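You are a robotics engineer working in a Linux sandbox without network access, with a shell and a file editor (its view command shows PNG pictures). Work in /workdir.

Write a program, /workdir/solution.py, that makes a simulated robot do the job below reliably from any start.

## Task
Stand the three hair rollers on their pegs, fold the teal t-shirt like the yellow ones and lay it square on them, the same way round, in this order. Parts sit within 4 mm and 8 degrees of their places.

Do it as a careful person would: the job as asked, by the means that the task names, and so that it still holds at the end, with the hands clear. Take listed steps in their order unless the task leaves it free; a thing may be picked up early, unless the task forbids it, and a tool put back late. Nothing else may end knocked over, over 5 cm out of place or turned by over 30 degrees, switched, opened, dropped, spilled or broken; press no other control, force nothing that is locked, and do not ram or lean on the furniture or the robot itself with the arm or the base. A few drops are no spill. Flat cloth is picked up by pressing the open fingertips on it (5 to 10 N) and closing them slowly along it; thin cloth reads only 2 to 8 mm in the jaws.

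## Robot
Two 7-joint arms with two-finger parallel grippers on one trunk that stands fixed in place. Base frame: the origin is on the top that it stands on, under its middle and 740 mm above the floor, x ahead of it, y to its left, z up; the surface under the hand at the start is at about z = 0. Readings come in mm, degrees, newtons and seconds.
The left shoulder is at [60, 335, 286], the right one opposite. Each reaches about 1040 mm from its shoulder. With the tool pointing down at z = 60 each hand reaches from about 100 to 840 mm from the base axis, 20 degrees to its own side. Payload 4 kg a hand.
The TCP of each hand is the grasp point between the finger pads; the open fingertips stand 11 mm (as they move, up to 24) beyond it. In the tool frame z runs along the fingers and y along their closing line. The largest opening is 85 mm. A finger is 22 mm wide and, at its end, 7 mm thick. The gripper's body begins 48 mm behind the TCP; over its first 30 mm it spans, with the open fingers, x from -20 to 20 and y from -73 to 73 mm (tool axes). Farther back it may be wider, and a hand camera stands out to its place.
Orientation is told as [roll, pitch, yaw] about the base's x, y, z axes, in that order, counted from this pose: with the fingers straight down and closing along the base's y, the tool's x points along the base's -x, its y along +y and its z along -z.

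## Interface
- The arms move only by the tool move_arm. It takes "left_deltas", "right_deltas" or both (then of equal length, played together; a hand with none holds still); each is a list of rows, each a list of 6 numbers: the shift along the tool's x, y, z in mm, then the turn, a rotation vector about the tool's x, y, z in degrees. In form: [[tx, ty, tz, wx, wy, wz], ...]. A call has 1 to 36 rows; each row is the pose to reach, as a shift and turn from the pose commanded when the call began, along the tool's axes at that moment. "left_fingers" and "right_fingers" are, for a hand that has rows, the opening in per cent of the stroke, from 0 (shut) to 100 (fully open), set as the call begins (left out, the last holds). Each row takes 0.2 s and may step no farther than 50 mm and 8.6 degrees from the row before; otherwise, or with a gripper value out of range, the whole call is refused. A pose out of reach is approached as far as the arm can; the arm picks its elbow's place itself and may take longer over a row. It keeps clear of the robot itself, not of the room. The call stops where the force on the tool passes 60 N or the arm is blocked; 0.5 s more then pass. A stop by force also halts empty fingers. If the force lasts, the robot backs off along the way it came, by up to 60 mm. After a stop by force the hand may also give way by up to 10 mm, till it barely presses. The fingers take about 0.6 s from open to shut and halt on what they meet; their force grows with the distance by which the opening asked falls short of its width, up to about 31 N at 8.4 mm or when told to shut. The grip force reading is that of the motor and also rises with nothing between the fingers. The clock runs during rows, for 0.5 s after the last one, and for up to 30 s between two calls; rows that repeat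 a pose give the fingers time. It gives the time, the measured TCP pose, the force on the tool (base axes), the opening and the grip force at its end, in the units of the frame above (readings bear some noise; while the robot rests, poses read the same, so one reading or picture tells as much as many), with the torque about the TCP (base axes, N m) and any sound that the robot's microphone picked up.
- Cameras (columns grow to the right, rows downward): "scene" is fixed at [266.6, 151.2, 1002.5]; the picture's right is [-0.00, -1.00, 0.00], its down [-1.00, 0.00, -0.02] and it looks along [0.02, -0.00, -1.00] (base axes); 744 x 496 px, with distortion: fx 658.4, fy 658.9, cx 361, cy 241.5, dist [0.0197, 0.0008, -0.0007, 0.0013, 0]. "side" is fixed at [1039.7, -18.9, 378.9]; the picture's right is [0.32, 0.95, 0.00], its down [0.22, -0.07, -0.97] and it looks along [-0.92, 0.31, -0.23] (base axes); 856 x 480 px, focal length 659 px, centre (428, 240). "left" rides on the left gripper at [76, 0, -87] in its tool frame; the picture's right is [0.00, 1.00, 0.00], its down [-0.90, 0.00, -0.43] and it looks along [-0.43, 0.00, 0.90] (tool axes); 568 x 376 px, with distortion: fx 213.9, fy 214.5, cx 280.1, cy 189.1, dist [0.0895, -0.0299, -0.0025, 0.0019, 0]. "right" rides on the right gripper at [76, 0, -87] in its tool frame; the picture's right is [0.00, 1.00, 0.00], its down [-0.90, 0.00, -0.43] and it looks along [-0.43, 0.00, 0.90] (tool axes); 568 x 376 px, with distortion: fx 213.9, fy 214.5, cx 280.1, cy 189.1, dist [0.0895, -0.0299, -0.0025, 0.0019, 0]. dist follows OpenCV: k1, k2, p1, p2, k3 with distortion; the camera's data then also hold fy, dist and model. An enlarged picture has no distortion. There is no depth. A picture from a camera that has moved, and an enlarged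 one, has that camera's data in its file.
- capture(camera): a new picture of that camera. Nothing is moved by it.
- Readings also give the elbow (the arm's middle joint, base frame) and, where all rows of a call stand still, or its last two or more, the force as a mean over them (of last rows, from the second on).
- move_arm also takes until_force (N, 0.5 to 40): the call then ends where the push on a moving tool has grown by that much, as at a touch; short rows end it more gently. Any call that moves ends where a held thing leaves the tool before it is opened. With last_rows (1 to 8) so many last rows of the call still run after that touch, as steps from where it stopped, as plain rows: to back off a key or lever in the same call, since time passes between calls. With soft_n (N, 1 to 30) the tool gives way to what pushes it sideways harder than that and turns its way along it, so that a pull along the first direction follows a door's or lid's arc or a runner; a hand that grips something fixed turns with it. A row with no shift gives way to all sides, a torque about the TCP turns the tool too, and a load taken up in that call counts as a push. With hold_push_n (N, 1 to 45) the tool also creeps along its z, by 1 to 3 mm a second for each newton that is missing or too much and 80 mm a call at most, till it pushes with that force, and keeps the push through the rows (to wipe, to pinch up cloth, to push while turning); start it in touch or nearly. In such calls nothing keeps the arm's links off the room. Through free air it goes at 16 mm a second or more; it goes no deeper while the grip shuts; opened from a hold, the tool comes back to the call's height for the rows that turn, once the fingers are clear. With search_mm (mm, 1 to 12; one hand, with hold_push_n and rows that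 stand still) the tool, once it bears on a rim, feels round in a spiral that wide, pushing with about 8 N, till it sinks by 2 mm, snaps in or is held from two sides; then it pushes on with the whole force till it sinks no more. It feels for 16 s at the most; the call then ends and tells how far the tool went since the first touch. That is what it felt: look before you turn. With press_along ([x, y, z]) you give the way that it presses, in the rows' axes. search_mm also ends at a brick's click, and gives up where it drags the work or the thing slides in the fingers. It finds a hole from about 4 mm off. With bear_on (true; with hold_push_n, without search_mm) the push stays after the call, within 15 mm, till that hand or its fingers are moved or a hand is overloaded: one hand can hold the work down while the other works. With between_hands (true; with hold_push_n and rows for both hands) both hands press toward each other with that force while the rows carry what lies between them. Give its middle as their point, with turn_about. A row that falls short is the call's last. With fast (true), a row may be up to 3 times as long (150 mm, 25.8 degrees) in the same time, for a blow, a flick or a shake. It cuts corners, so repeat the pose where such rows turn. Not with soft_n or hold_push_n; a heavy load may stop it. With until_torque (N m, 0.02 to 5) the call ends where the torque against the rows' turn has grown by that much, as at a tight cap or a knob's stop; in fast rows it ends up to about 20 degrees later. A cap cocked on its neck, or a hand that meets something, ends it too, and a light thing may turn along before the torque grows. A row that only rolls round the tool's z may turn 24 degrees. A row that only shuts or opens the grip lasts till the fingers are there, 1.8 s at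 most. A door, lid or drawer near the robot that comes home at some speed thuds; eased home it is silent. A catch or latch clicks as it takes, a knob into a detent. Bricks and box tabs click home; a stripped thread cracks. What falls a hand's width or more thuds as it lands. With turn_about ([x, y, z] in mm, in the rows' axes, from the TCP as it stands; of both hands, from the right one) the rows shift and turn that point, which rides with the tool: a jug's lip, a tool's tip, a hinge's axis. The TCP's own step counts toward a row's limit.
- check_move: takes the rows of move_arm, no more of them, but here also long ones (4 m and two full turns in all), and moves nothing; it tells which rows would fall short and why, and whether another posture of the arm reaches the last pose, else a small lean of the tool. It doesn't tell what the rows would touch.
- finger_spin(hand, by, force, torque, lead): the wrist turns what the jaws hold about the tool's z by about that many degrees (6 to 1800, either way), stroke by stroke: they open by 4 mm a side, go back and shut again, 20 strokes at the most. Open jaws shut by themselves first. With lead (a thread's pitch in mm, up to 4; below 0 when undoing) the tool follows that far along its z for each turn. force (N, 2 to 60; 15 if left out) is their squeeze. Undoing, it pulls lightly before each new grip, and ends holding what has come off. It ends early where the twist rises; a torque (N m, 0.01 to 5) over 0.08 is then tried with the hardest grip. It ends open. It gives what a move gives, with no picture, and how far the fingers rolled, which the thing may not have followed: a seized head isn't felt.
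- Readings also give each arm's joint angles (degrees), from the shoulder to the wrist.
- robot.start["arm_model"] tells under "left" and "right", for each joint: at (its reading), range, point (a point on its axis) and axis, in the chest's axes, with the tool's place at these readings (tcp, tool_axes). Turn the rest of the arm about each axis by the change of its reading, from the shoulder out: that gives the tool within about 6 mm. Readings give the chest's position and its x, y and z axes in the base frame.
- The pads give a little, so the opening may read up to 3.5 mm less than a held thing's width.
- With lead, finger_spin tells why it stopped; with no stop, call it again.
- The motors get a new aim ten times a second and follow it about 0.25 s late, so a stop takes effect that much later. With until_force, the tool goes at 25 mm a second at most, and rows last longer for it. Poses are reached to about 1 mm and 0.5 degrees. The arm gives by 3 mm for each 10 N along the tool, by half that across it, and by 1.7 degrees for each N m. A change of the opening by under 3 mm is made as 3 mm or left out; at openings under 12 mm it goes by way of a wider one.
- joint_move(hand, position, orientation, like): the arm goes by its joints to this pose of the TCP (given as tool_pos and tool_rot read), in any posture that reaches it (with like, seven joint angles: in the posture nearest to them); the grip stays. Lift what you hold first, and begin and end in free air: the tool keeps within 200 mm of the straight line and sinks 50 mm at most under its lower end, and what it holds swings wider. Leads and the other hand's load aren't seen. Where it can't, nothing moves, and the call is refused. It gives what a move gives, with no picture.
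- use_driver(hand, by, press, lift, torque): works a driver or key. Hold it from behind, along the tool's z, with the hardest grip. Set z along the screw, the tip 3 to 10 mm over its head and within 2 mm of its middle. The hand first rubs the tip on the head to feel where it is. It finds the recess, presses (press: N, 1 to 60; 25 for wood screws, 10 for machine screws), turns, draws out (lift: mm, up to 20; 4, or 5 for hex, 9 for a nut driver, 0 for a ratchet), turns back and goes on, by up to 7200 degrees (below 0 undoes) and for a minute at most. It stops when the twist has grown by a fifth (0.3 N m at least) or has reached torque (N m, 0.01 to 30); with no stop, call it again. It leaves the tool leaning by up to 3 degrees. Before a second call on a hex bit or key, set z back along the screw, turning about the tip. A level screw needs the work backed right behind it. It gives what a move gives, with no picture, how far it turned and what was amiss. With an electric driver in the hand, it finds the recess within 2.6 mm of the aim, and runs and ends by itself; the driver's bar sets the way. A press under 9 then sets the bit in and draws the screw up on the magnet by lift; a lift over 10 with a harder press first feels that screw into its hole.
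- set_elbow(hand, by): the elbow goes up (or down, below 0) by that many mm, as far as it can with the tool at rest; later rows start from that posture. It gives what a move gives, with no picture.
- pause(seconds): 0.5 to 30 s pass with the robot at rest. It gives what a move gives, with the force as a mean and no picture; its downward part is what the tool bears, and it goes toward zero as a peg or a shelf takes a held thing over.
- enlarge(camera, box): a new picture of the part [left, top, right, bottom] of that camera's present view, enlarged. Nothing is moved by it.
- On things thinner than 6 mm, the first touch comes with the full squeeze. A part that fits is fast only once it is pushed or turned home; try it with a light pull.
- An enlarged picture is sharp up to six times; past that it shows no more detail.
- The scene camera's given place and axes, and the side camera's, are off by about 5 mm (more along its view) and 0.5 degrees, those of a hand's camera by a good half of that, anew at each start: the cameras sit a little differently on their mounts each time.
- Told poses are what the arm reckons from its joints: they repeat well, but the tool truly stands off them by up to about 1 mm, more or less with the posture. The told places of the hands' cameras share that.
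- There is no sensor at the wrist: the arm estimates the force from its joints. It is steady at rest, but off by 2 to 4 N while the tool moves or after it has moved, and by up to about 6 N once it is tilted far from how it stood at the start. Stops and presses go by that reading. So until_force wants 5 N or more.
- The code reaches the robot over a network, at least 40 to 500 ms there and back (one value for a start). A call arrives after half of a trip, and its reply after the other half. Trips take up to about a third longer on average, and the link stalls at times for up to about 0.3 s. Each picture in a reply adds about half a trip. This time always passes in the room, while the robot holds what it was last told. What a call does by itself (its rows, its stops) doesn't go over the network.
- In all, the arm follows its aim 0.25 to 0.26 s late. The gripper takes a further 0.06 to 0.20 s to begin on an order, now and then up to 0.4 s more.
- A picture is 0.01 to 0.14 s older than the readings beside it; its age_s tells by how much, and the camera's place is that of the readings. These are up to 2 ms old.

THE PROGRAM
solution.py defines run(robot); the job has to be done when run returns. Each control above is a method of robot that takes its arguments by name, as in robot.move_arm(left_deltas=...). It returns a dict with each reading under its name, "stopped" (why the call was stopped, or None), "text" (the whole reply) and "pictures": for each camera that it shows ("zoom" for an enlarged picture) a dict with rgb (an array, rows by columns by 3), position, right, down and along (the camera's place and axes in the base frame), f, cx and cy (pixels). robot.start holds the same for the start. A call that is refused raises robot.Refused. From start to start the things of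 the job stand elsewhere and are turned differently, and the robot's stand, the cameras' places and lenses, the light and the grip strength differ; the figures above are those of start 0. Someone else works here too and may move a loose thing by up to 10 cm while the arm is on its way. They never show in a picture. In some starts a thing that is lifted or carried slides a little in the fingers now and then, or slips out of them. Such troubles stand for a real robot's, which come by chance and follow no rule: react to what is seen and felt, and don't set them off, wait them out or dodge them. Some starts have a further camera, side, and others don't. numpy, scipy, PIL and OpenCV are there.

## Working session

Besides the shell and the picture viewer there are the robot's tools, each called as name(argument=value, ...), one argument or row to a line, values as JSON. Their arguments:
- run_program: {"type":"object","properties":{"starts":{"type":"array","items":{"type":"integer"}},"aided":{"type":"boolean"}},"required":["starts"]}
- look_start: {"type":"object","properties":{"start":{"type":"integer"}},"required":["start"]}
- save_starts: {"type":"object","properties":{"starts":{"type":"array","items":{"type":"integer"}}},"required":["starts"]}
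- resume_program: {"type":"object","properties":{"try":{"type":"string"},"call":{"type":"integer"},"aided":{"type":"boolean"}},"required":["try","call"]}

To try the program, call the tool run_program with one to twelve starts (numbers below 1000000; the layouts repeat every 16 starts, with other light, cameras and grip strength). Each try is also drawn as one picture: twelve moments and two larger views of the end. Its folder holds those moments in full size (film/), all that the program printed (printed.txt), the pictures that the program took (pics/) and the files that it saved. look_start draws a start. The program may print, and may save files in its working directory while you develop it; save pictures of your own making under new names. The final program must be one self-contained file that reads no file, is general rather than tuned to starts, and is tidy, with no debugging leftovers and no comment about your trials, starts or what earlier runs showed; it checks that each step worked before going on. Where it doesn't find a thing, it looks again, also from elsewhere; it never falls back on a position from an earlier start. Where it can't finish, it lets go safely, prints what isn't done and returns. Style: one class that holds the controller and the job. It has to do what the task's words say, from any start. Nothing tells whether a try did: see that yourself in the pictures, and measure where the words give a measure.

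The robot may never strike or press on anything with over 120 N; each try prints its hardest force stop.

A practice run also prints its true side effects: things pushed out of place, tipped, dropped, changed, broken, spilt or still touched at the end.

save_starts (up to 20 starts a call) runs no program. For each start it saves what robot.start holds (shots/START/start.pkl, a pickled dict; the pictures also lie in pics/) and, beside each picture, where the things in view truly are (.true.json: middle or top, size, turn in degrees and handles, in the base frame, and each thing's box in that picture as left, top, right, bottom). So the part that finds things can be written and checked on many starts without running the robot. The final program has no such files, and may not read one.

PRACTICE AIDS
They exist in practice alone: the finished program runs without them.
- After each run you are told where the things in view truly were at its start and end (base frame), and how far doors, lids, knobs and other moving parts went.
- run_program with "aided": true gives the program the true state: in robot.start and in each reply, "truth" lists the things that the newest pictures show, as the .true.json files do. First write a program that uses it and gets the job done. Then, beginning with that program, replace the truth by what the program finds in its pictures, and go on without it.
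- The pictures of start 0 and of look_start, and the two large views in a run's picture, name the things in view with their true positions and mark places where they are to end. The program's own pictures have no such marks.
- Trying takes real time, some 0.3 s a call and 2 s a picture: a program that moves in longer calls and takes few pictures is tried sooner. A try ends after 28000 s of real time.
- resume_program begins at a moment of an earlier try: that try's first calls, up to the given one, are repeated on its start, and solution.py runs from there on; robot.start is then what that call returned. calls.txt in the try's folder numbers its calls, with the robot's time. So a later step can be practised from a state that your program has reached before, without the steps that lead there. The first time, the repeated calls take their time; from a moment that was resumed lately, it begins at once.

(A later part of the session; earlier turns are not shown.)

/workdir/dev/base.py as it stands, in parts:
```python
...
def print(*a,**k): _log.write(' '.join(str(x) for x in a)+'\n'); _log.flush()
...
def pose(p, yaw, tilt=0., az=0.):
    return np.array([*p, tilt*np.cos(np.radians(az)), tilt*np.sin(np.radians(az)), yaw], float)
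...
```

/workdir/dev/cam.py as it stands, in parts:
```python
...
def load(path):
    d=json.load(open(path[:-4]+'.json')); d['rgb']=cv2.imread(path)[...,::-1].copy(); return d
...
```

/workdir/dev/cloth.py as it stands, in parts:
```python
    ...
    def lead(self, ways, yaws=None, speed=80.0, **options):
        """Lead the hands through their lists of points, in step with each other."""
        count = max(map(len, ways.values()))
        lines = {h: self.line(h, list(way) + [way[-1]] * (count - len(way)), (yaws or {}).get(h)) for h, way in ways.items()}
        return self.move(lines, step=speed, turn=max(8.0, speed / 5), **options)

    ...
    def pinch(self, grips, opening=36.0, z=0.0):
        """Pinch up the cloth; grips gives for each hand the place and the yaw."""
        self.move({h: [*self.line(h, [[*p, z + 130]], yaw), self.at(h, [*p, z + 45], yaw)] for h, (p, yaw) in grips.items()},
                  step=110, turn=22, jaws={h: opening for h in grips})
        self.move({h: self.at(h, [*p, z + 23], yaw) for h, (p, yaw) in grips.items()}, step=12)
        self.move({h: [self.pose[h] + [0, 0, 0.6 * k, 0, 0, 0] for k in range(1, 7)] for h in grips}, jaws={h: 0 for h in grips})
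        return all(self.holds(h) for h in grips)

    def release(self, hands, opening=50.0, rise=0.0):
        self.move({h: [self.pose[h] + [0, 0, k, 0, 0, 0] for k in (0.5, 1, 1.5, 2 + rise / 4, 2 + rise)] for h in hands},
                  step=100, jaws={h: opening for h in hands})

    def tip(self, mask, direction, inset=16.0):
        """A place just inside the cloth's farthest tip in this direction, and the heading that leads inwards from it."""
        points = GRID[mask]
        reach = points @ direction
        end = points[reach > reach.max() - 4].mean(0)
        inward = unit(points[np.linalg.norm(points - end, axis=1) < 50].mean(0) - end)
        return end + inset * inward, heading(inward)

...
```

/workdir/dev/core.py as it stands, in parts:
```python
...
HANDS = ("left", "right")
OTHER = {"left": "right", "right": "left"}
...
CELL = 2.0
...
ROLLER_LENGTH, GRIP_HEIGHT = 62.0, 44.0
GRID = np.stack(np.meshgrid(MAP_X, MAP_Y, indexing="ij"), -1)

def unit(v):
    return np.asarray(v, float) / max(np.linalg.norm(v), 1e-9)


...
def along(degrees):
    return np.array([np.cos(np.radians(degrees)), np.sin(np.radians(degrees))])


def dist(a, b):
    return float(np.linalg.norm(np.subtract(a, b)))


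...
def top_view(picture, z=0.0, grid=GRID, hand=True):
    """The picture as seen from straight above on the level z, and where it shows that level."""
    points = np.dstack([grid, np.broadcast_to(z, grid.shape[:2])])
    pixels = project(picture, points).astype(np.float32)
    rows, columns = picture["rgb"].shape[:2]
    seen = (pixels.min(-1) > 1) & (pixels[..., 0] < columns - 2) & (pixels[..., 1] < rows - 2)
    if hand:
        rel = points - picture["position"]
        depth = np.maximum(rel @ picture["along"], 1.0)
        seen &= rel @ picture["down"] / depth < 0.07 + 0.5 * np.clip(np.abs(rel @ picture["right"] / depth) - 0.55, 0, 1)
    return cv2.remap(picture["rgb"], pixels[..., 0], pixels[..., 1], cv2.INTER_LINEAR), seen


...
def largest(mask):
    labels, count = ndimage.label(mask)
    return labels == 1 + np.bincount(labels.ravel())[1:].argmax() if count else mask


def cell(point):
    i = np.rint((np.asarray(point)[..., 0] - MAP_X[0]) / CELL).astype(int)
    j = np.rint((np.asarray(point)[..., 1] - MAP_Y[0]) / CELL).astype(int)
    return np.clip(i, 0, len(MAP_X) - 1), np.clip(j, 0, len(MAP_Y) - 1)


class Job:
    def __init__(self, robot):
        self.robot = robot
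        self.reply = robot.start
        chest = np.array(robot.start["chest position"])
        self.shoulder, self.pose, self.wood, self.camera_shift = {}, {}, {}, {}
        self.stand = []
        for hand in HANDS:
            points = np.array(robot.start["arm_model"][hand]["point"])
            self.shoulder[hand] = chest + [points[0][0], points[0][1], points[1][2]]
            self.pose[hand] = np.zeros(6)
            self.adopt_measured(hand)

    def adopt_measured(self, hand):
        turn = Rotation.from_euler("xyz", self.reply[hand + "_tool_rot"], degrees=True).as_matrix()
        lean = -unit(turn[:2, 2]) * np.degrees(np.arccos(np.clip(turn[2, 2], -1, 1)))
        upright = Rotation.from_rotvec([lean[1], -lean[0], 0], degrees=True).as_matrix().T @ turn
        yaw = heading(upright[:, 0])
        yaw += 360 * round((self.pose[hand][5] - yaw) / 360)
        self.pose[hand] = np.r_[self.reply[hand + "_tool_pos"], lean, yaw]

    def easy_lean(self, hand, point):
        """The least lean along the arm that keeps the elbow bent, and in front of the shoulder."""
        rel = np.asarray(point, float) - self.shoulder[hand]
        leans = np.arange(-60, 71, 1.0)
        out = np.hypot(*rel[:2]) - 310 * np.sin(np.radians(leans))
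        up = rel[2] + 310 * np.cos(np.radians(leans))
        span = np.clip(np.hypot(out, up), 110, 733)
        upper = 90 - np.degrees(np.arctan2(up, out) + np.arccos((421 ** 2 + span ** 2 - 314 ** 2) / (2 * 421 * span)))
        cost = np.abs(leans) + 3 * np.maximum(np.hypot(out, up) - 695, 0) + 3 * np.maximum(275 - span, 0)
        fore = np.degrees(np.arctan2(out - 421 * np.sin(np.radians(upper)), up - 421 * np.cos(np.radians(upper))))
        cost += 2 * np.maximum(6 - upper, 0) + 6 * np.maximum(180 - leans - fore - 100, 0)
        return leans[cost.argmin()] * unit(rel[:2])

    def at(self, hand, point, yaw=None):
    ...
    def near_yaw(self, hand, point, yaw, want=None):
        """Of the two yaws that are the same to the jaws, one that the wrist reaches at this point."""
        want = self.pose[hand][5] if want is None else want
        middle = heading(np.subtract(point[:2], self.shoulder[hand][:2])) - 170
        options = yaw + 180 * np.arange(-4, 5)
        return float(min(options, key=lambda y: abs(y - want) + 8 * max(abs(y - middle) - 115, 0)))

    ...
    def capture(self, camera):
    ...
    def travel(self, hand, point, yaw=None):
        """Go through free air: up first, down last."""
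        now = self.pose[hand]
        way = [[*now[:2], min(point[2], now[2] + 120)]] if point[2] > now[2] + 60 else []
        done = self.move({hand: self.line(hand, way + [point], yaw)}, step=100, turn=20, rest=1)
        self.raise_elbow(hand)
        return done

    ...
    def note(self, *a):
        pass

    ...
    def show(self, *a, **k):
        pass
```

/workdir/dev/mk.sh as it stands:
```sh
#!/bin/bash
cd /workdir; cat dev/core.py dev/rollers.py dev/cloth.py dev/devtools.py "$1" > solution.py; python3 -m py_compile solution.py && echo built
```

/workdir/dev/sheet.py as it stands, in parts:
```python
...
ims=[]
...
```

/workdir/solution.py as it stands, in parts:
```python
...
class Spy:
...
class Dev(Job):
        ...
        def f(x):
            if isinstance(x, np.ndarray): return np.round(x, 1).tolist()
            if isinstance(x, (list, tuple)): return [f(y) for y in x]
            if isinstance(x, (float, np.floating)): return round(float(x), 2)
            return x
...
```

View /tmp/a.png

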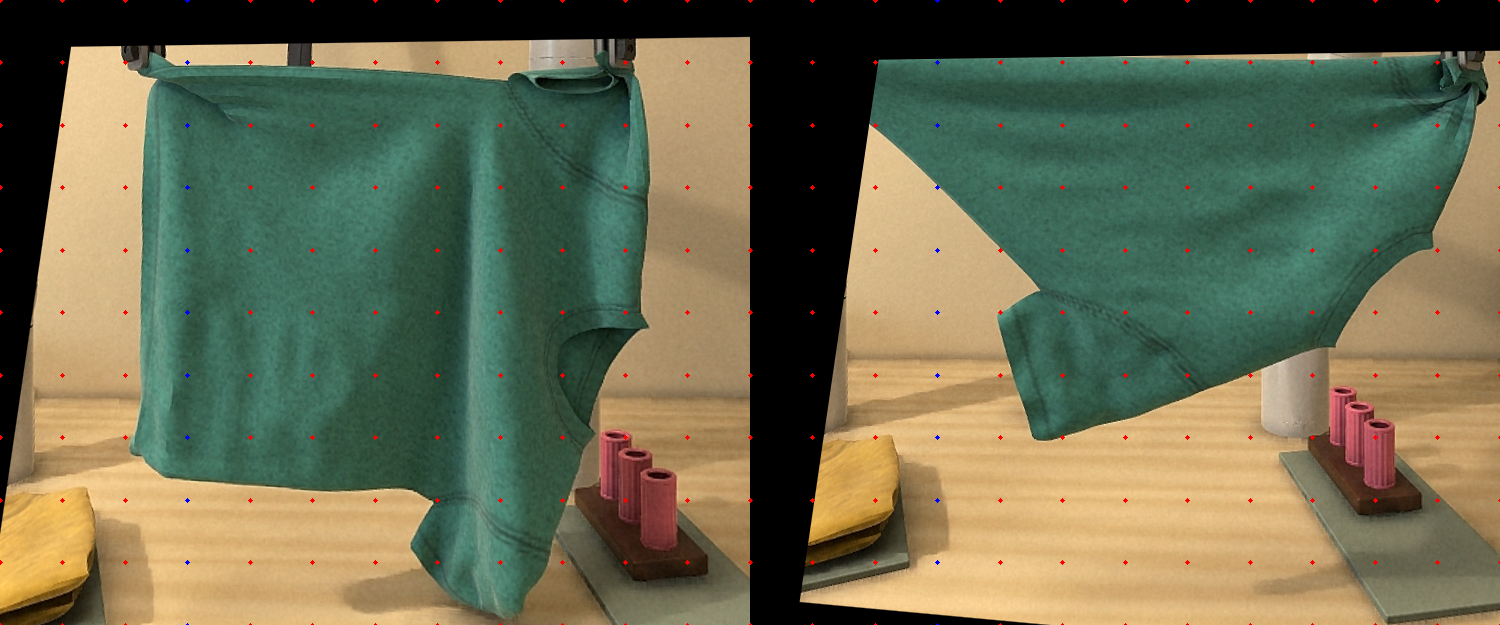

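```bash
cd /workdir; python3 - <<'EOF'
s=open('/workdir/dev/core.py').read()
s=s.replace('''GRID = np.stack''','''HALF_OUTLINE = [(168, 0), (170, 285), (218, 278), (268, 370), (160, 430), (56, 485), (30, 468)]
OUTLINE = np.array(HALF_OUTLINE + [(-u, v) for u, v in HALF_OUTLINE[::-1]], float)
GRID = np.stack''',1)
s=s.replace('''        seen &= rel @ picture["down"] / depth < 0.07 + 0.5 * np.clip(np.abs(rel @ picture["right"] / depth) - 0.55, 0, 1)''',
'''        seen &= rel @ picture["down"] / depth < 0.07 + 0.5 * np.clip(np.abs(rel @ picture["right"] / depth) - 0.55, 0, 1)''')
s=s.replace('''        return leans[cost.argmin()] * unit(rel[:2])
''','''        other = self.shoulder[OTHER[hand]][:2] - point[:2]
        return leans[cost.argmin()] * unit(rel[:2]) + np.interp(np.linalg.norm(other), [120, 220], [22, 0]) * unit(other)
''')
s=s.replace('''def cell(point):''','''def place(frame, u, v):
    """A frame is [x, y, heading]; v runs along its heading, u to the left of that."""
    return frame[:2] + np.multiply.outer(u, along(frame[2] + 90)) + np.multiply.outer(v, along(frame[2]))


def local(frame, points):
    rel = np.asarray(points)[..., :2] - frame[:2]
    return rel @ along(frame[2] + 90), rel @ along(frame[2])


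def polygon(points):
    image = np.zeros(GRID.shape[:2], np.uint8)
    corners = (np.asarray(points) - GRID[0, 0])[:, ::-1] / CELL
    return cv2.fillPoly(image, [np.rint(corners * 16).astype(np.int32)], 1, shift=4) > 0


def sample(image, points):
    return ndimage.map_coordinates(image, np.moveaxis((points - GRID[0, 0]) / CELL, -1, 0), order=1)


def cell(point):''')
open('/workdir/dev/core.py','w').write(s)
EOF
cat > dev/fold.py <<'EOF'

    # ---- cloth: seeing it on the table

    def survey(self, z=4.0):
        """The shirt's outline on the map, from two looks of the left hand."""
        teal, rgb, best = np.zeros(GRID.shape[:2], bool), np.zeros(GRID.shape[:2] + (3,), np.uint8), np.full(GRID.shape[:2], np.inf)
        ways = {h: [[*self.pose[h][:2], max(self.pose[h][2], 230)], p] for h, p in zip(HANDS, ([410, 130, 400], [330, -300, 380]))}
        self.lead(ways, {h: -180 for h in HANDS}, 110, rest=1, jaws={h: 85 for h in HANDS})
        for point in (None, [250, 110, 300]):
            if point:
                self.travel("left", point, -180)
            picture = self.capture("left")
            view, seen = top_view(picture, z)
            slant = np.linalg.norm(GRID - picture["position"][:2], axis=-1) / picture["position"][2]
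            better = seen & (slant < best)
            teal[better], rgb[better], best[better] = self.mask(picture, "teal", z)[better], view[better], slant[better]
        teal = ndimage.binary_fill_holes(largest(ndimage.binary_closing(teal, iterations=3)))
        self.seen_rgb = rgb
        return teal

    def fit_shirt(self, mask, limit=300.0, headings=range(0, 360, 10)):
        """The frame [x, y, heading, shortening] of the flat shirt that fits the mask best, as far left as u = limit."""
        u, v = (a.ravel() for a in np.meshgrid(np.arange(-270, 271, 9.0), np.arange(4, 490, 9.0)))
        inside = np.array([cv2.pointPolygonTest(OUTLINE.astype(np.float32), p, False) > 0 for p in zip(u, v)]) & (u < limit)
        u, v = u[inside], v[inside]
        field = cv2.GaussianBlur(np.where(mask, 1, -1).astype(np.float32), (0, 0), 2.5)

        def cost(frame):
            return -sample(field, place(frame, u, v * frame[3])).mean() * frame[3] + 3 * (frame[3] - 0.97) ** 2
        middle = GRID[mask].mean(0)
        starts = sorted((np.r_[middle - place(np.array([0, 0, h]), u.mean(), 0.95 * v.mean()), h, 0.95] for h in headings), key=cost)
        fits = [optimize.minimize(cost, s, method="Nelder-Mead", options=dict(
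            initial_simplex=s + np.vstack([np.zeros(4), np.diag([20, 20, 8, 0.04])]), xatol=0.3, fatol=1e-4)) for s in starts[:6]]
        frame = min(fits, key=lambda fit: fit.fun).x
        outline = place(frame, np.minimum(OUTLINE[:, 0], limit), OUTLINE[:, 1] * frame[3])
        model = polygon(outline)
        overlap = (model & mask).sum() / (model | mask).sum()
        self.note("fit", frame[:3], frame[3], overlap)
        self.show(self.seen_rgb, mask, lines=[outline])
        return frame, overlap

    def border(self, mask, start, direction):
        """Where the cloth ends, going from a place on it in this direction."""
        way = start + np.outer(np.arange(0, 300), direction)
        return way[np.argmin(np.r_[mask[cell(way)][:-1], False])]

    # ---- cloth: folding

    def work(self, u, v, z):
        return [*place(self.bench, u, v), z]

    def lay_sideways(self, near, span, depth):
        """Draw the shirt, which hangs between the hands, onto the table from the right and let it go."""
        hands = (near, OTHER[near])
        rows = [(-330, depth + 65, 30), (-290, depth + 25, 25), (60, 70, 3), (FOLD - 6, 34, 0)]
        ways = {h: [self.work(u, 18 + k * span + out, z) for u, z, out in rows] for k, h in enumerate(hands)}
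        self.lead({h: way[:1] for h, way in ways.items()}, {h: self.bench[2] - 180 for h in hands}, 55, rest=3)
        self.capture("side")
        self.lead({h: way[1:] for h, way in ways.items()}, speed=36)
        self.release(hands, 40, 90)

    def flip(self, mask, frame):
        """Take the shirt at both ends of its right fold line and lay it down turned over, with that side folded onto it."""
        axis = along(frame[2])
        hem = self.border(mask, place(frame, -FOLD, 150), -axis) + 20 * axis
        top = self.border(mask, place(frame, -FOLD, 300), axis) - 22 * axis
        grips = {h: (p, self.near_yaw(h, p, frame[2], -180)) for h, p in (("right", hem), ("left", top))}
        self.pinch(grips, 30)
        span = dist(hem, top)
        self.lead({h: [[*grips[h][0], 150], self.work(-150, 60 + k * span, 430)] for k, h in enumerate(("right", "left"))}, speed=60)
        self.lead({h: [self.work(-150, 60 + span / 2 + k * 250, 430)] for k, h in ((-1, "right"), (1, "left"))}, speed=20, until_force=5)
        span = dist(self.pose["left"][:3], self.pose["right"][:3])
        self.note("span", span)
        self.lay_sideways("right", span - 12, 375)

    def carry(self, grips, ends, height, opening=30.0, z=0.0):
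        """Pinch the cloth and fold it over: grips as for pinch, ends gives where each hand lays it down."""
        self.pinch(grips, opening, z)
        ways = {}
        for h, (start, _) in grips.items():
            rise = height * dist(start, ends[h]) / 2
            ways[h] = [[*(start + (ends[h] - start) * s), z + 30 + rise * up] for s, up in ((0.12, 0.5), (0.5, 1), (0.88, 0.55), (1, 0.03))]
        self.lead(ways, speed=32, rest=1)
        self.capture("side")
        self.release(list(grips), opening + 6, 90)

    def fold_right_side(self, mask, frame):
        edge = np.mean([local(frame, self.border(mask, place(frame, 0, v), along(frame[2] + 90)))[0] for v in (100, 200, 300)])
        line = edge - 2 * FOLD
        corner = self.tip(mask, along(frame[2] - 135), 22)[0]
        sleeve = self.tip(mask, along(frame[2] - 65), 22)[0]
        grips = {h: (p, self.near_yaw(h, p, frame[2], -180)) for h, p in (("right", corner), ("left", sleeve))}
        ends = {h: p + 2 * (line - local(frame, p)[0]) * along(frame[2] + 90) for h, (p, _) in grips.items()}
        self.note("edge", edge, corner, sleeve)
        self.carry(grips, ends, 0.7)

    def fit_box(self, mask, near):
        """The frame (middle, heading near this one), width and length of the rectangle that fits the mask."""
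        points = GRID[mask]

        def bounds(h):
            return np.percentile(local(np.array([0, 0, h]), points), [2, 98], axis=1)
        h = min(near + np.arange(-44, 45), key=lambda h: np.diff(bounds(h), axis=0).prod())
        low, high = bounds(h)
        return np.r_[place(np.array([0, 0, h]), *(low + high) / 2), h], *((high - low) / 0.96)

    def fold_in_half(self, mask):
        frame, width, length = self.fit_box(mask, self.bench[2])
        axis = along(frame[2])
        hem = np.mean([local(frame, self.border(mask, place(frame, u, 0), -axis))[1] for u in (-60, 0, 60)])
        self.note("strip", frame, width, length, hem)
        grips, ends = {}, {}
        for h, u, want in (("left", 82, -260), ("right", -82, -80)):
            p = self.border(mask, place(frame, u, 0), axis) - 20 * axis
            grips[h] = (p, self.near_yaw(h, p, frame[2] + 90, want))
            ends[h] = place(frame, u, hem + 34)
        self.carry(grips, ends, 0.75, z=3)

    def move_to_pile(self, mask, pile):
        frame, width, length = self.fit_box(mask, self.bench[2])
        axis = along(frame[2])
        self.note("packet", frame, width, length)
        grips, ways = {}, {}
        for h, u, want in (("left", 80, -260), ("right", -80, -80)):
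            p = place(frame, u, 42 - length / 2)
            grips[h] = (p, self.near_yaw(h, p, frame[2] + 90, want))
            ways[h] = [[*(p + 60 * axis), 130], [*(p + 170 * axis), 330], [*place(pile, u, 150), 340]]
        self.pinch(grips, 44, 2)
        self.lead(ways, {h: yaw + pile[2] - frame[2] for h, (_, yaw) in grips.items()}, 45, rest=3)
        self.capture("side")
        self.lead({h: [[*place(pile, u, v), z] for v, z in ((120, 290), (-50, 120), (42 - length / 2, 49 + 38))]
                   for h, u in (("left", 80), ("right", -80))}, speed=28, rest=1)
        self.release(HANDS, 44, 90)

    def see_pile(self):
        self.lead({"left": [[*self.pose["left"][:2], 330], [400, 300, 380]], "right": [[*self.pose["right"][:2], 330], [370, -220, 380]]},
                  {h: -180 for h in HANDS}, 110, rest=1)
        picture = self.capture("right")
        mask = ndimage.binary_fill_holes(largest(self.mask(picture, "yellow", 45)))
        frame, width, length = self.fit_box(mask, 0)
        self.note("pile", frame, width, length)
        self.show(top_view(picture, 45)[0], mask)
        return frame
EOF
sed -i 's/^HALF_OUTLINE/FOLD = 107.0\nHALF_OUTLINE/' dev/core.py; sed -i 's/        self.stand = \[\]/        self.stand = []\n        self.bench = np.array([90.0, 100.0, 8.0])/' dev/core.py
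sed -i 's#dev/cloth.py#dev/cloth.py dev/fold.py#' dev/mk.sh
cat > dev/x3.py <<'EOF'

L, R = HANDS
def run(robot):
    j = Dev(Spy(robot))
    for h in HANDS: j.pose[h][5] = -180; j.adopt_measured(h)
    pile = j.see_pile()
    m = j.survey(); f, q = j.fit_shirt(m)
    j.flip(m, f)
    m = j.survey(); f, q = j.fit_shirt(m, FOLD, range(-20, 40, 10))
    j.flip(m, f)
    m = j.survey(); f, q = j.fit_shirt(m, FOLD, range(-20, 40, 10))
    j.fold_right_side(m, f)
    m = j.survey(8); j.show(j.seen_rgb, m)
    j.fold_in_half(m)
    m = j.survey(12); j.show(j.seen_rgb, m)
    j.move_to_pile(m, pile)
    j.lead({"left": [[*j.pose["left"][:2], 330], [400, 300, 380]], "right": [[*j.pose["right"][:2], 330], [370, -220, 380]]}, {h: -180 for h in HANDS}, 110, rest=1)
    p = j.capture(R); j.show(top_view(p, 60)[0]); j.capture('side')
EOF
dev/mk.sh dev/x3.py; tail -3 runs/013_start107/calls.txt; head -2 runs/013_start107/calls.txt
cat > /tmp/t.py <<'EOF'
import sys,glob,pickle,time; sys.path.insert(0,'/workdir')
import os; os.chdir('/tmp')
from solution import *
class R: start=pickle.load(open(f'/workdir/shots/0/start.pkl','rb'))
j=Job(R); d=pickle.load(open('/workdir/runs/013_start107/v07.pkl','rb')); j.seen_rgb=d['rgb']
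t=time.time(); f,q=j.fit_shirt(d['mask']); print(f,q,time.time()-t, j.fit_box(d['mask'],0), j.border(d['mask'],place(f,-107,150),-along(f[2])))
EOF
python3 /tmp/t.py
```

```text
built
93 164.8 s capture
94 165.0 s capture
95 165.2 s capture
1 0.1 s capture
2 2.0 s move_arm
[ 77.68592983 115.71937667 363.81473976   0.89059571] 0.8266525487823325 0.10408377647399902 (array([278.4637665 , 114.10876298,   7.        ]), np.float64(375.7263210708362), np.float64(390.457070267309)) [84.80470296  8.95644738]
```

resume_program(
  try="runs/013_start107",
  call=92,
  aided=true,
)

```text
start 107: the program ran to its end; ended at 296 s after 63 calls; force stops 3, the hardest at 72 N; side effects: none; picture: runs/015_start107/film.png
truly, at the start (base frame, mm): roller stand middle [240.0, 382.0, 39.0], turned 101.0 degrees; hair roller middle [368.0, 371.0, 39.0], turned 101.0 degrees; hair roller middle [388.0, 447.0, 39.0], turned 101.0 degrees; hair roller middle [441.0, 397.0, 39.0], turned 101.0 degrees; teal t-shirt middle [335.0, 81.0, 35.0], its own corners (two of the hem, then the upper outer ends) [[360.0, 21.0, 1.0], [313.0, 72.0, 1.0], [347.0, 187.0, 2.0], [375.0, 105.0, 1.0]], the middle of its top edge [356.0, 96.0, 78.0], 17% lying open; folded yellow t-shirt middle [327.0, -210.0, 39.0], turned 116.0 degrees; folded yellow t-shirt middle [320.0, -219.0, 18.0], turned 114.0 degrees; linen board middle [324.0, -215.0, 4.0], turned 115.0 degrees; roller board middle [311.0, 396.0, 4.0], turned 101.0 degrees
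truly, at the end (base frame, mm): roller stand middle [240.0, 382.0, 39.0], turned 101.0 degrees; hair roller middle [187.0, 373.0, 59.0], turned 132.0 degrees; hair roller middle [240.0, 382.0, 59.0], turned 96.0 degrees; hair roller middle [293.0, 392.0, 59.0], turned 106.0 degrees; teal t-shirt middle [393.0, -268.0, 65.0], its own corners (two of the hem, then the upper outer ends) [[403.0, -307.0, 4.0], [270.0, -290.0, 52.0], [378.0, -250.0, 79.0], [352.0, -244.0, 90.0]], the middle of its top edge [313.0, -253.0, 57.0], 18% lying open; folded yellow t-shirt middle [331.0, -203.0, 39.0], turned 117.0 degrees; folded yellow t-shirt middle [324.0, -212.0, 18.0], turned 115.0 degrees; linen board middle [324.0, -213.0, 4.0], turned 115.0 degrees
```

```bash
cd /workdir; cat > dev/look.py <<'EOF'
import sys,glob,cv2,numpy as np,os,subprocess
# look.py RUN start [scale] [cols]: top views and side pictures of one try
run,s=sys.argv[1:3]; sc=sys.argv[3] if len(sys.argv)>3 else '1.0'; cols=sys.argv[4] if len(sys.argv)>4 else '4'
subprocess.run(['python3','/workdir/dev/sheet.py',run,'all',s,sc,cols]); a=cv2.imread('/tmp/a.png')
fs=[f for f in sorted(glob.glob(f'/workdir/runs/{run}_start{s}/pics/*side*.png')) if '/000_' not in f]
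w=a.shape[1]//4; ims=[cv2.resize(cv2.imread(f),(w,w*480//856),interpolation=cv2.INTER_AREA) for f in fs]
while len(ims)%4: ims.append(ims[0]*0)
r=[np.pad(np.hstack(ims[i:i+4]),((0,0),(0,a.shape[1]-4*w),(0,0))) for i in range(0,len(ims),4)]
cv2.imwrite('/tmp/a.png',np.vstack([a]+r))
EOF
python3 dev/look.py 015 107; grep -vE "capture|^view" runs/015_start107/log.txt | sed -E 's/ J[-0-9,]+//g; s/ real=[0-9]+//' | cut -c1-210
```

```text
#1 move n=5 t=166.5 dt=1.8 L 400,299,379 F0,2,-1 w49.6 E103,335 R 370,-219,380 F-1,-0,-1 w49.6 E100,-317 
pile [326.1, -209.8, 25.0] 198.86 216.92
#3 move n=5 t=169.0 dt=2.5 L 410,129,399 F-0,2,-1 w85.3 E148,305 R 329,-300,381 F2,-1,-1 w85.3 E93,-326 
#5 move n=3 t=170.8 dt=1.8 L 249,109,300 F1,2,-0 w85.3 E101,313 
fit [77.2, 120.3, 363.2] 0.88 0.82
#7 move n=7 t=173.8 dt=3.0 L 464,33,45 F1,3,-0 w29.6 E320,192 R 104,13,44 F0,-0,0 w29.9 E124,-112 
#8 move n=2 t=174.8 dt=1.0 L 464,32,26 F1,1,4 w29.9 E328,185 R 104,15,26 F-1,-2,11 w30.4 E122,-95 
#9 move n=6 t=181.4 dt=6.6 L 464,32,27 F1,2,0 w3.5 E330,189 R 104,15,27 F-0,2,4 w3.5 E127,-97 
#10 move n=10 t=184.1 dt=2.7 L 526,10,430 F-0,2,-1 w3.5 E259,227 R 170,-40,429 F-1,-2,-2 w3.2 E77,-315 
#11 move n=4 t=186.3 dt=2.2 L 557,14,430 F-2,1,-2 w3.5 E265,231 R 141,-44,428 F1,-1,0 w3.2 E70,-325 stopped in row 3 (right hand): the force on the tool changed by as much as was asked; the commanded pose now l
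span 419.89
#12 move n=7 t=188.3 dt=2.0 L 587,-164,440 F-1,2,-1 w3.2 E257,178 R 183,-219,440 F1,-0,-0 w3.2 E-43,-457 
#14 move n=18 t=192.9 dt=4.6 L 500,259,34 F-1,2,-1 w3.2 E334,324 R 95,203,34 F-0,-2,0 w3.2 E151,-58 
#15 move n=5 t=195.0 dt=2.1 L 500,259,126 F1,2,0 w40.3 E276,332 R 94,203,128 F0,0,-2 w40.0 E141,-119 
#16 move n=9 t=197.9 dt=2.9 L 410,130,399 F1,2,-1 w84.7 E152,311 R 329,-300,381 F0,1,-0 w85.3 E90,-328 
#18 move n=3 t=199.6 dt=1.7 L 250,110,298 F0,1,0 w84.7 E105,315 
fit [98.3, 93.0, 11.8] 0.96 0.95
#20 move n=5 t=202.9 dt=3.3 L 531,73,45 F-1,3,-0 w30.4 E357,230 R 142,-6,46 F-1,-3,0 w30.4 E146,-129 
#21 move n=2 t=203.9 dt=1.0 L 532,73,26 F-1,2,3 w30.4 E365,225 R 141,-6,26 F2,-2,5 w30.4 E147,-108 
#22 move n=6 t=210.5 dt=6.6 L 532,73,27 F-0,2,-1 w3.5 E364,226 R 141,-6,28 F1,-0,1 w3.5 E146,-110 
#23 move n=10 t=214.1 dt=3.6 L 564,15,429 F-1,2,-1 w3.5 E274,236 R 171,-40,431 F1,-1,-2 w3.2 E78,-316 
#24 move n=4 t=216.0 dt=1.9 L 584,17,430 F-4,1,-0 w3.5 E276,240 R 150,-42,430 F5,1,-1 w3.2 E72,-323 stopped in row 3 (right hand): the force on the tool changed by as much as was asked; the commanded pose now l
span 437.15
#25 move n=7 t=218.0 dt=2.0 L 606,-159,440 F-2,1,-3 w3.5 E272,183 R 183,-220,440 F2,1,0 w3.2 E-53,-447 
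#27 move n=18 t=222.3 dt=4.3 L 518,263,33 F-3,3,-1 w3.5 E344,342 R 92,202,34 F3,-2,-1 w3.2 E158,-59 
#28 move n=5 t=224.5 dt=2.2 L 517,263,125 F1,1,-1 w40.3 E291,352 R 92,203,127 F-0,-1,0 w40.3 E155,-120 
#29 move n=9 t=227.5 dt=3.0 L 410,130,398 F-1,0,-0 w85.3 E157,320 R 329,-300,380 F2,0,0 w85.3 E92,-329 
#31 move n=3 t=229.8 dt=2.3 L 252,109,298 F-1,2,-1 w85.3 E111,318 
fit [96.2, 120.7, 8.1] 0.96 0.92
edge 102.67 [147.2, -26.3] [463.2, -41.4]
#33 move n=5 t=233.2 dt=3.4 L 468,-41,45 F-1,2,-0 w30.4 E346,173 R 145,-27,46 F-1,0,2 w29.6 E158,-140 
#34 move n=2 t=234.2 dt=1.0 L 469,-40,26 F0,2,5 w30.4 E351,167 R 146,-26,26 F-1,-1,7 w29.6 E159,-118 
#35 move n=6 t=241.6 dt=7.4 L 469,-40,27 F0,1,1 w2.9 E350,167 R 145,-27,27 F0,-0,1 w3.5 E156,-119 
#36 move n=13 t=244.8 dt=3.2 L 438,158,32 F-0,2,2 w2.0 E328,288 R 133,55,32 F0,-3,3 w3.5 E151,-90 
#38 move n=5 t=247.1 dt=2.3 L 437,159,123 F1,2,0 w36.0 E272,320 R 133,56,124 F-0,1,0 w36.5 E145,-161 
#39 move n=7 t=249.7 dt=2.6 L 410,130,399 F1,2,0 w85.3 E168,331 R 328,-300,380 F1,1,-0 w85.3 E91,-328 
#41 move n=3 t=252.1 dt=2.4 L 251,109,298 F0,2,-1 w85.3 E120,324 
strip [323.1, 143.5, 6.0] 202.99 456.9 -228.67
#43 move n=7 t=254.9 dt=2.8 L 524,258,45 F-2,17,-4 w30.7 E376,497 R 542,76,50 F4,-17,4 w29.6 E363,-144 
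#44 move n=2 t=256.5 dt=1.6 L 524,257,27 F-4,16,4 w30.4 E384,494 R 542,77,31 F3,-18,8 w29.6 E368,-144 
#45 move n=6 t=259.3 dt=2.8 L 525,257,28 F-2,15,-2 w4.1 E382,494 R 542,76,32 F2,-16,5 w2.0 E367,-143 
#46 move n=21 t=263.7 dt=4.4 L 142,220,69 F-10,28,-12 w4.1 E319,271 R 154,33,62 F11,-25,13 w2.0 E168,-144  left hand out of reach, approached as far as the arm can: row 19 (row 19: the arm would meet the other 
#48 move n=5 t=267.2 dt=3.5 L 145,219,157 F-14,35,-12 w36.0 E409,354 R 153,35,153 F12,-34,9 w36.0 E129,-215 
#49 move n=9 t=271.3 dt=4.1 L 218,181,274 F-0,2,-1 w85.3 E321,410 R 172,9,253 F-0,0,-0 w85.3 E-83,-113  right hand out of reach, approached as far as the arm can: row 5 (row 5: the arm would meet the other arm;
#51 move n=3 t=272.8 dt=1.5 L 239,130,289 F-24,38,-20 w82.4 E236,387 
#52 set_ n=0 t=274.5 dt=1.7 L 236,132,290 F-22,36,-17 w82.9 E136,349  left hand out of reach, approached as far as the arm can: row 1
packet [207.7, 135.7, 5.0] 209.54 221.41
#54 move n=5 t=278.8 dt=4.3 L 135,199,128 F-1,2,-0 w44.1 E452,366 R 125,39,100 F-3,-1,-2 w44.1 E-36,-122 stopped in row 5 (left hand): the force on the tool passed its limit at 60 N (the readings are from after
#55 move n=9 t=281.2 dt=2.4 L 136,199,56 F1,4,5 w44.1 E472,344 R 126,38,26 F-0,1,2 w44.7 E-34,-67 stopped in row 9 (left hand): the force on the tool passed its limit at 72 N (the readings are from after the  l
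#56 move n=6 t=283.4 dt=2.2 L 137,198,60 F4,2,3 w0.0 E470,336 R 125,37,30 F-3,-1,2 w5.2 E-23,-71  stops so far: 3, the hardest at 72 N
#57 move n=21 t=288.2 dt=4.8 L 435,-82,344 F28,-1,14 w0.0 E353,203 R 493,-219,326 F-29,5,-18 w4.9 E170,-220  stops so far: 3, the hardest at 72 N
#59 move n=17 t=292.4 dt=4.2 L 238,-177,98 F18,-4,26 w0.0 E351,114 R 285,-313,82 F-14,6,-16 w4.9 E178,-237  stops so far: 3, the hardest at 72 N
#60 move n=5 t=294.5 dt=2.1 L 238,-175,183 F22,-1,17 w43.5 E335,127 R 290,-312,163 F-21,3,-21 w44.1 E81,-314  stops so far: 3, the hardest at 72 N
#61 move n=11 t=295.9 dt=1.4 L 257,-175,244 F-0,1,0 w43.5 E320,142 R 289,-312,225 F4,1,-1 w44.1 E70,-328 stopped in row 3 (right hand): the force on the tool passed its limit at 60 N (the readings are from afte
```

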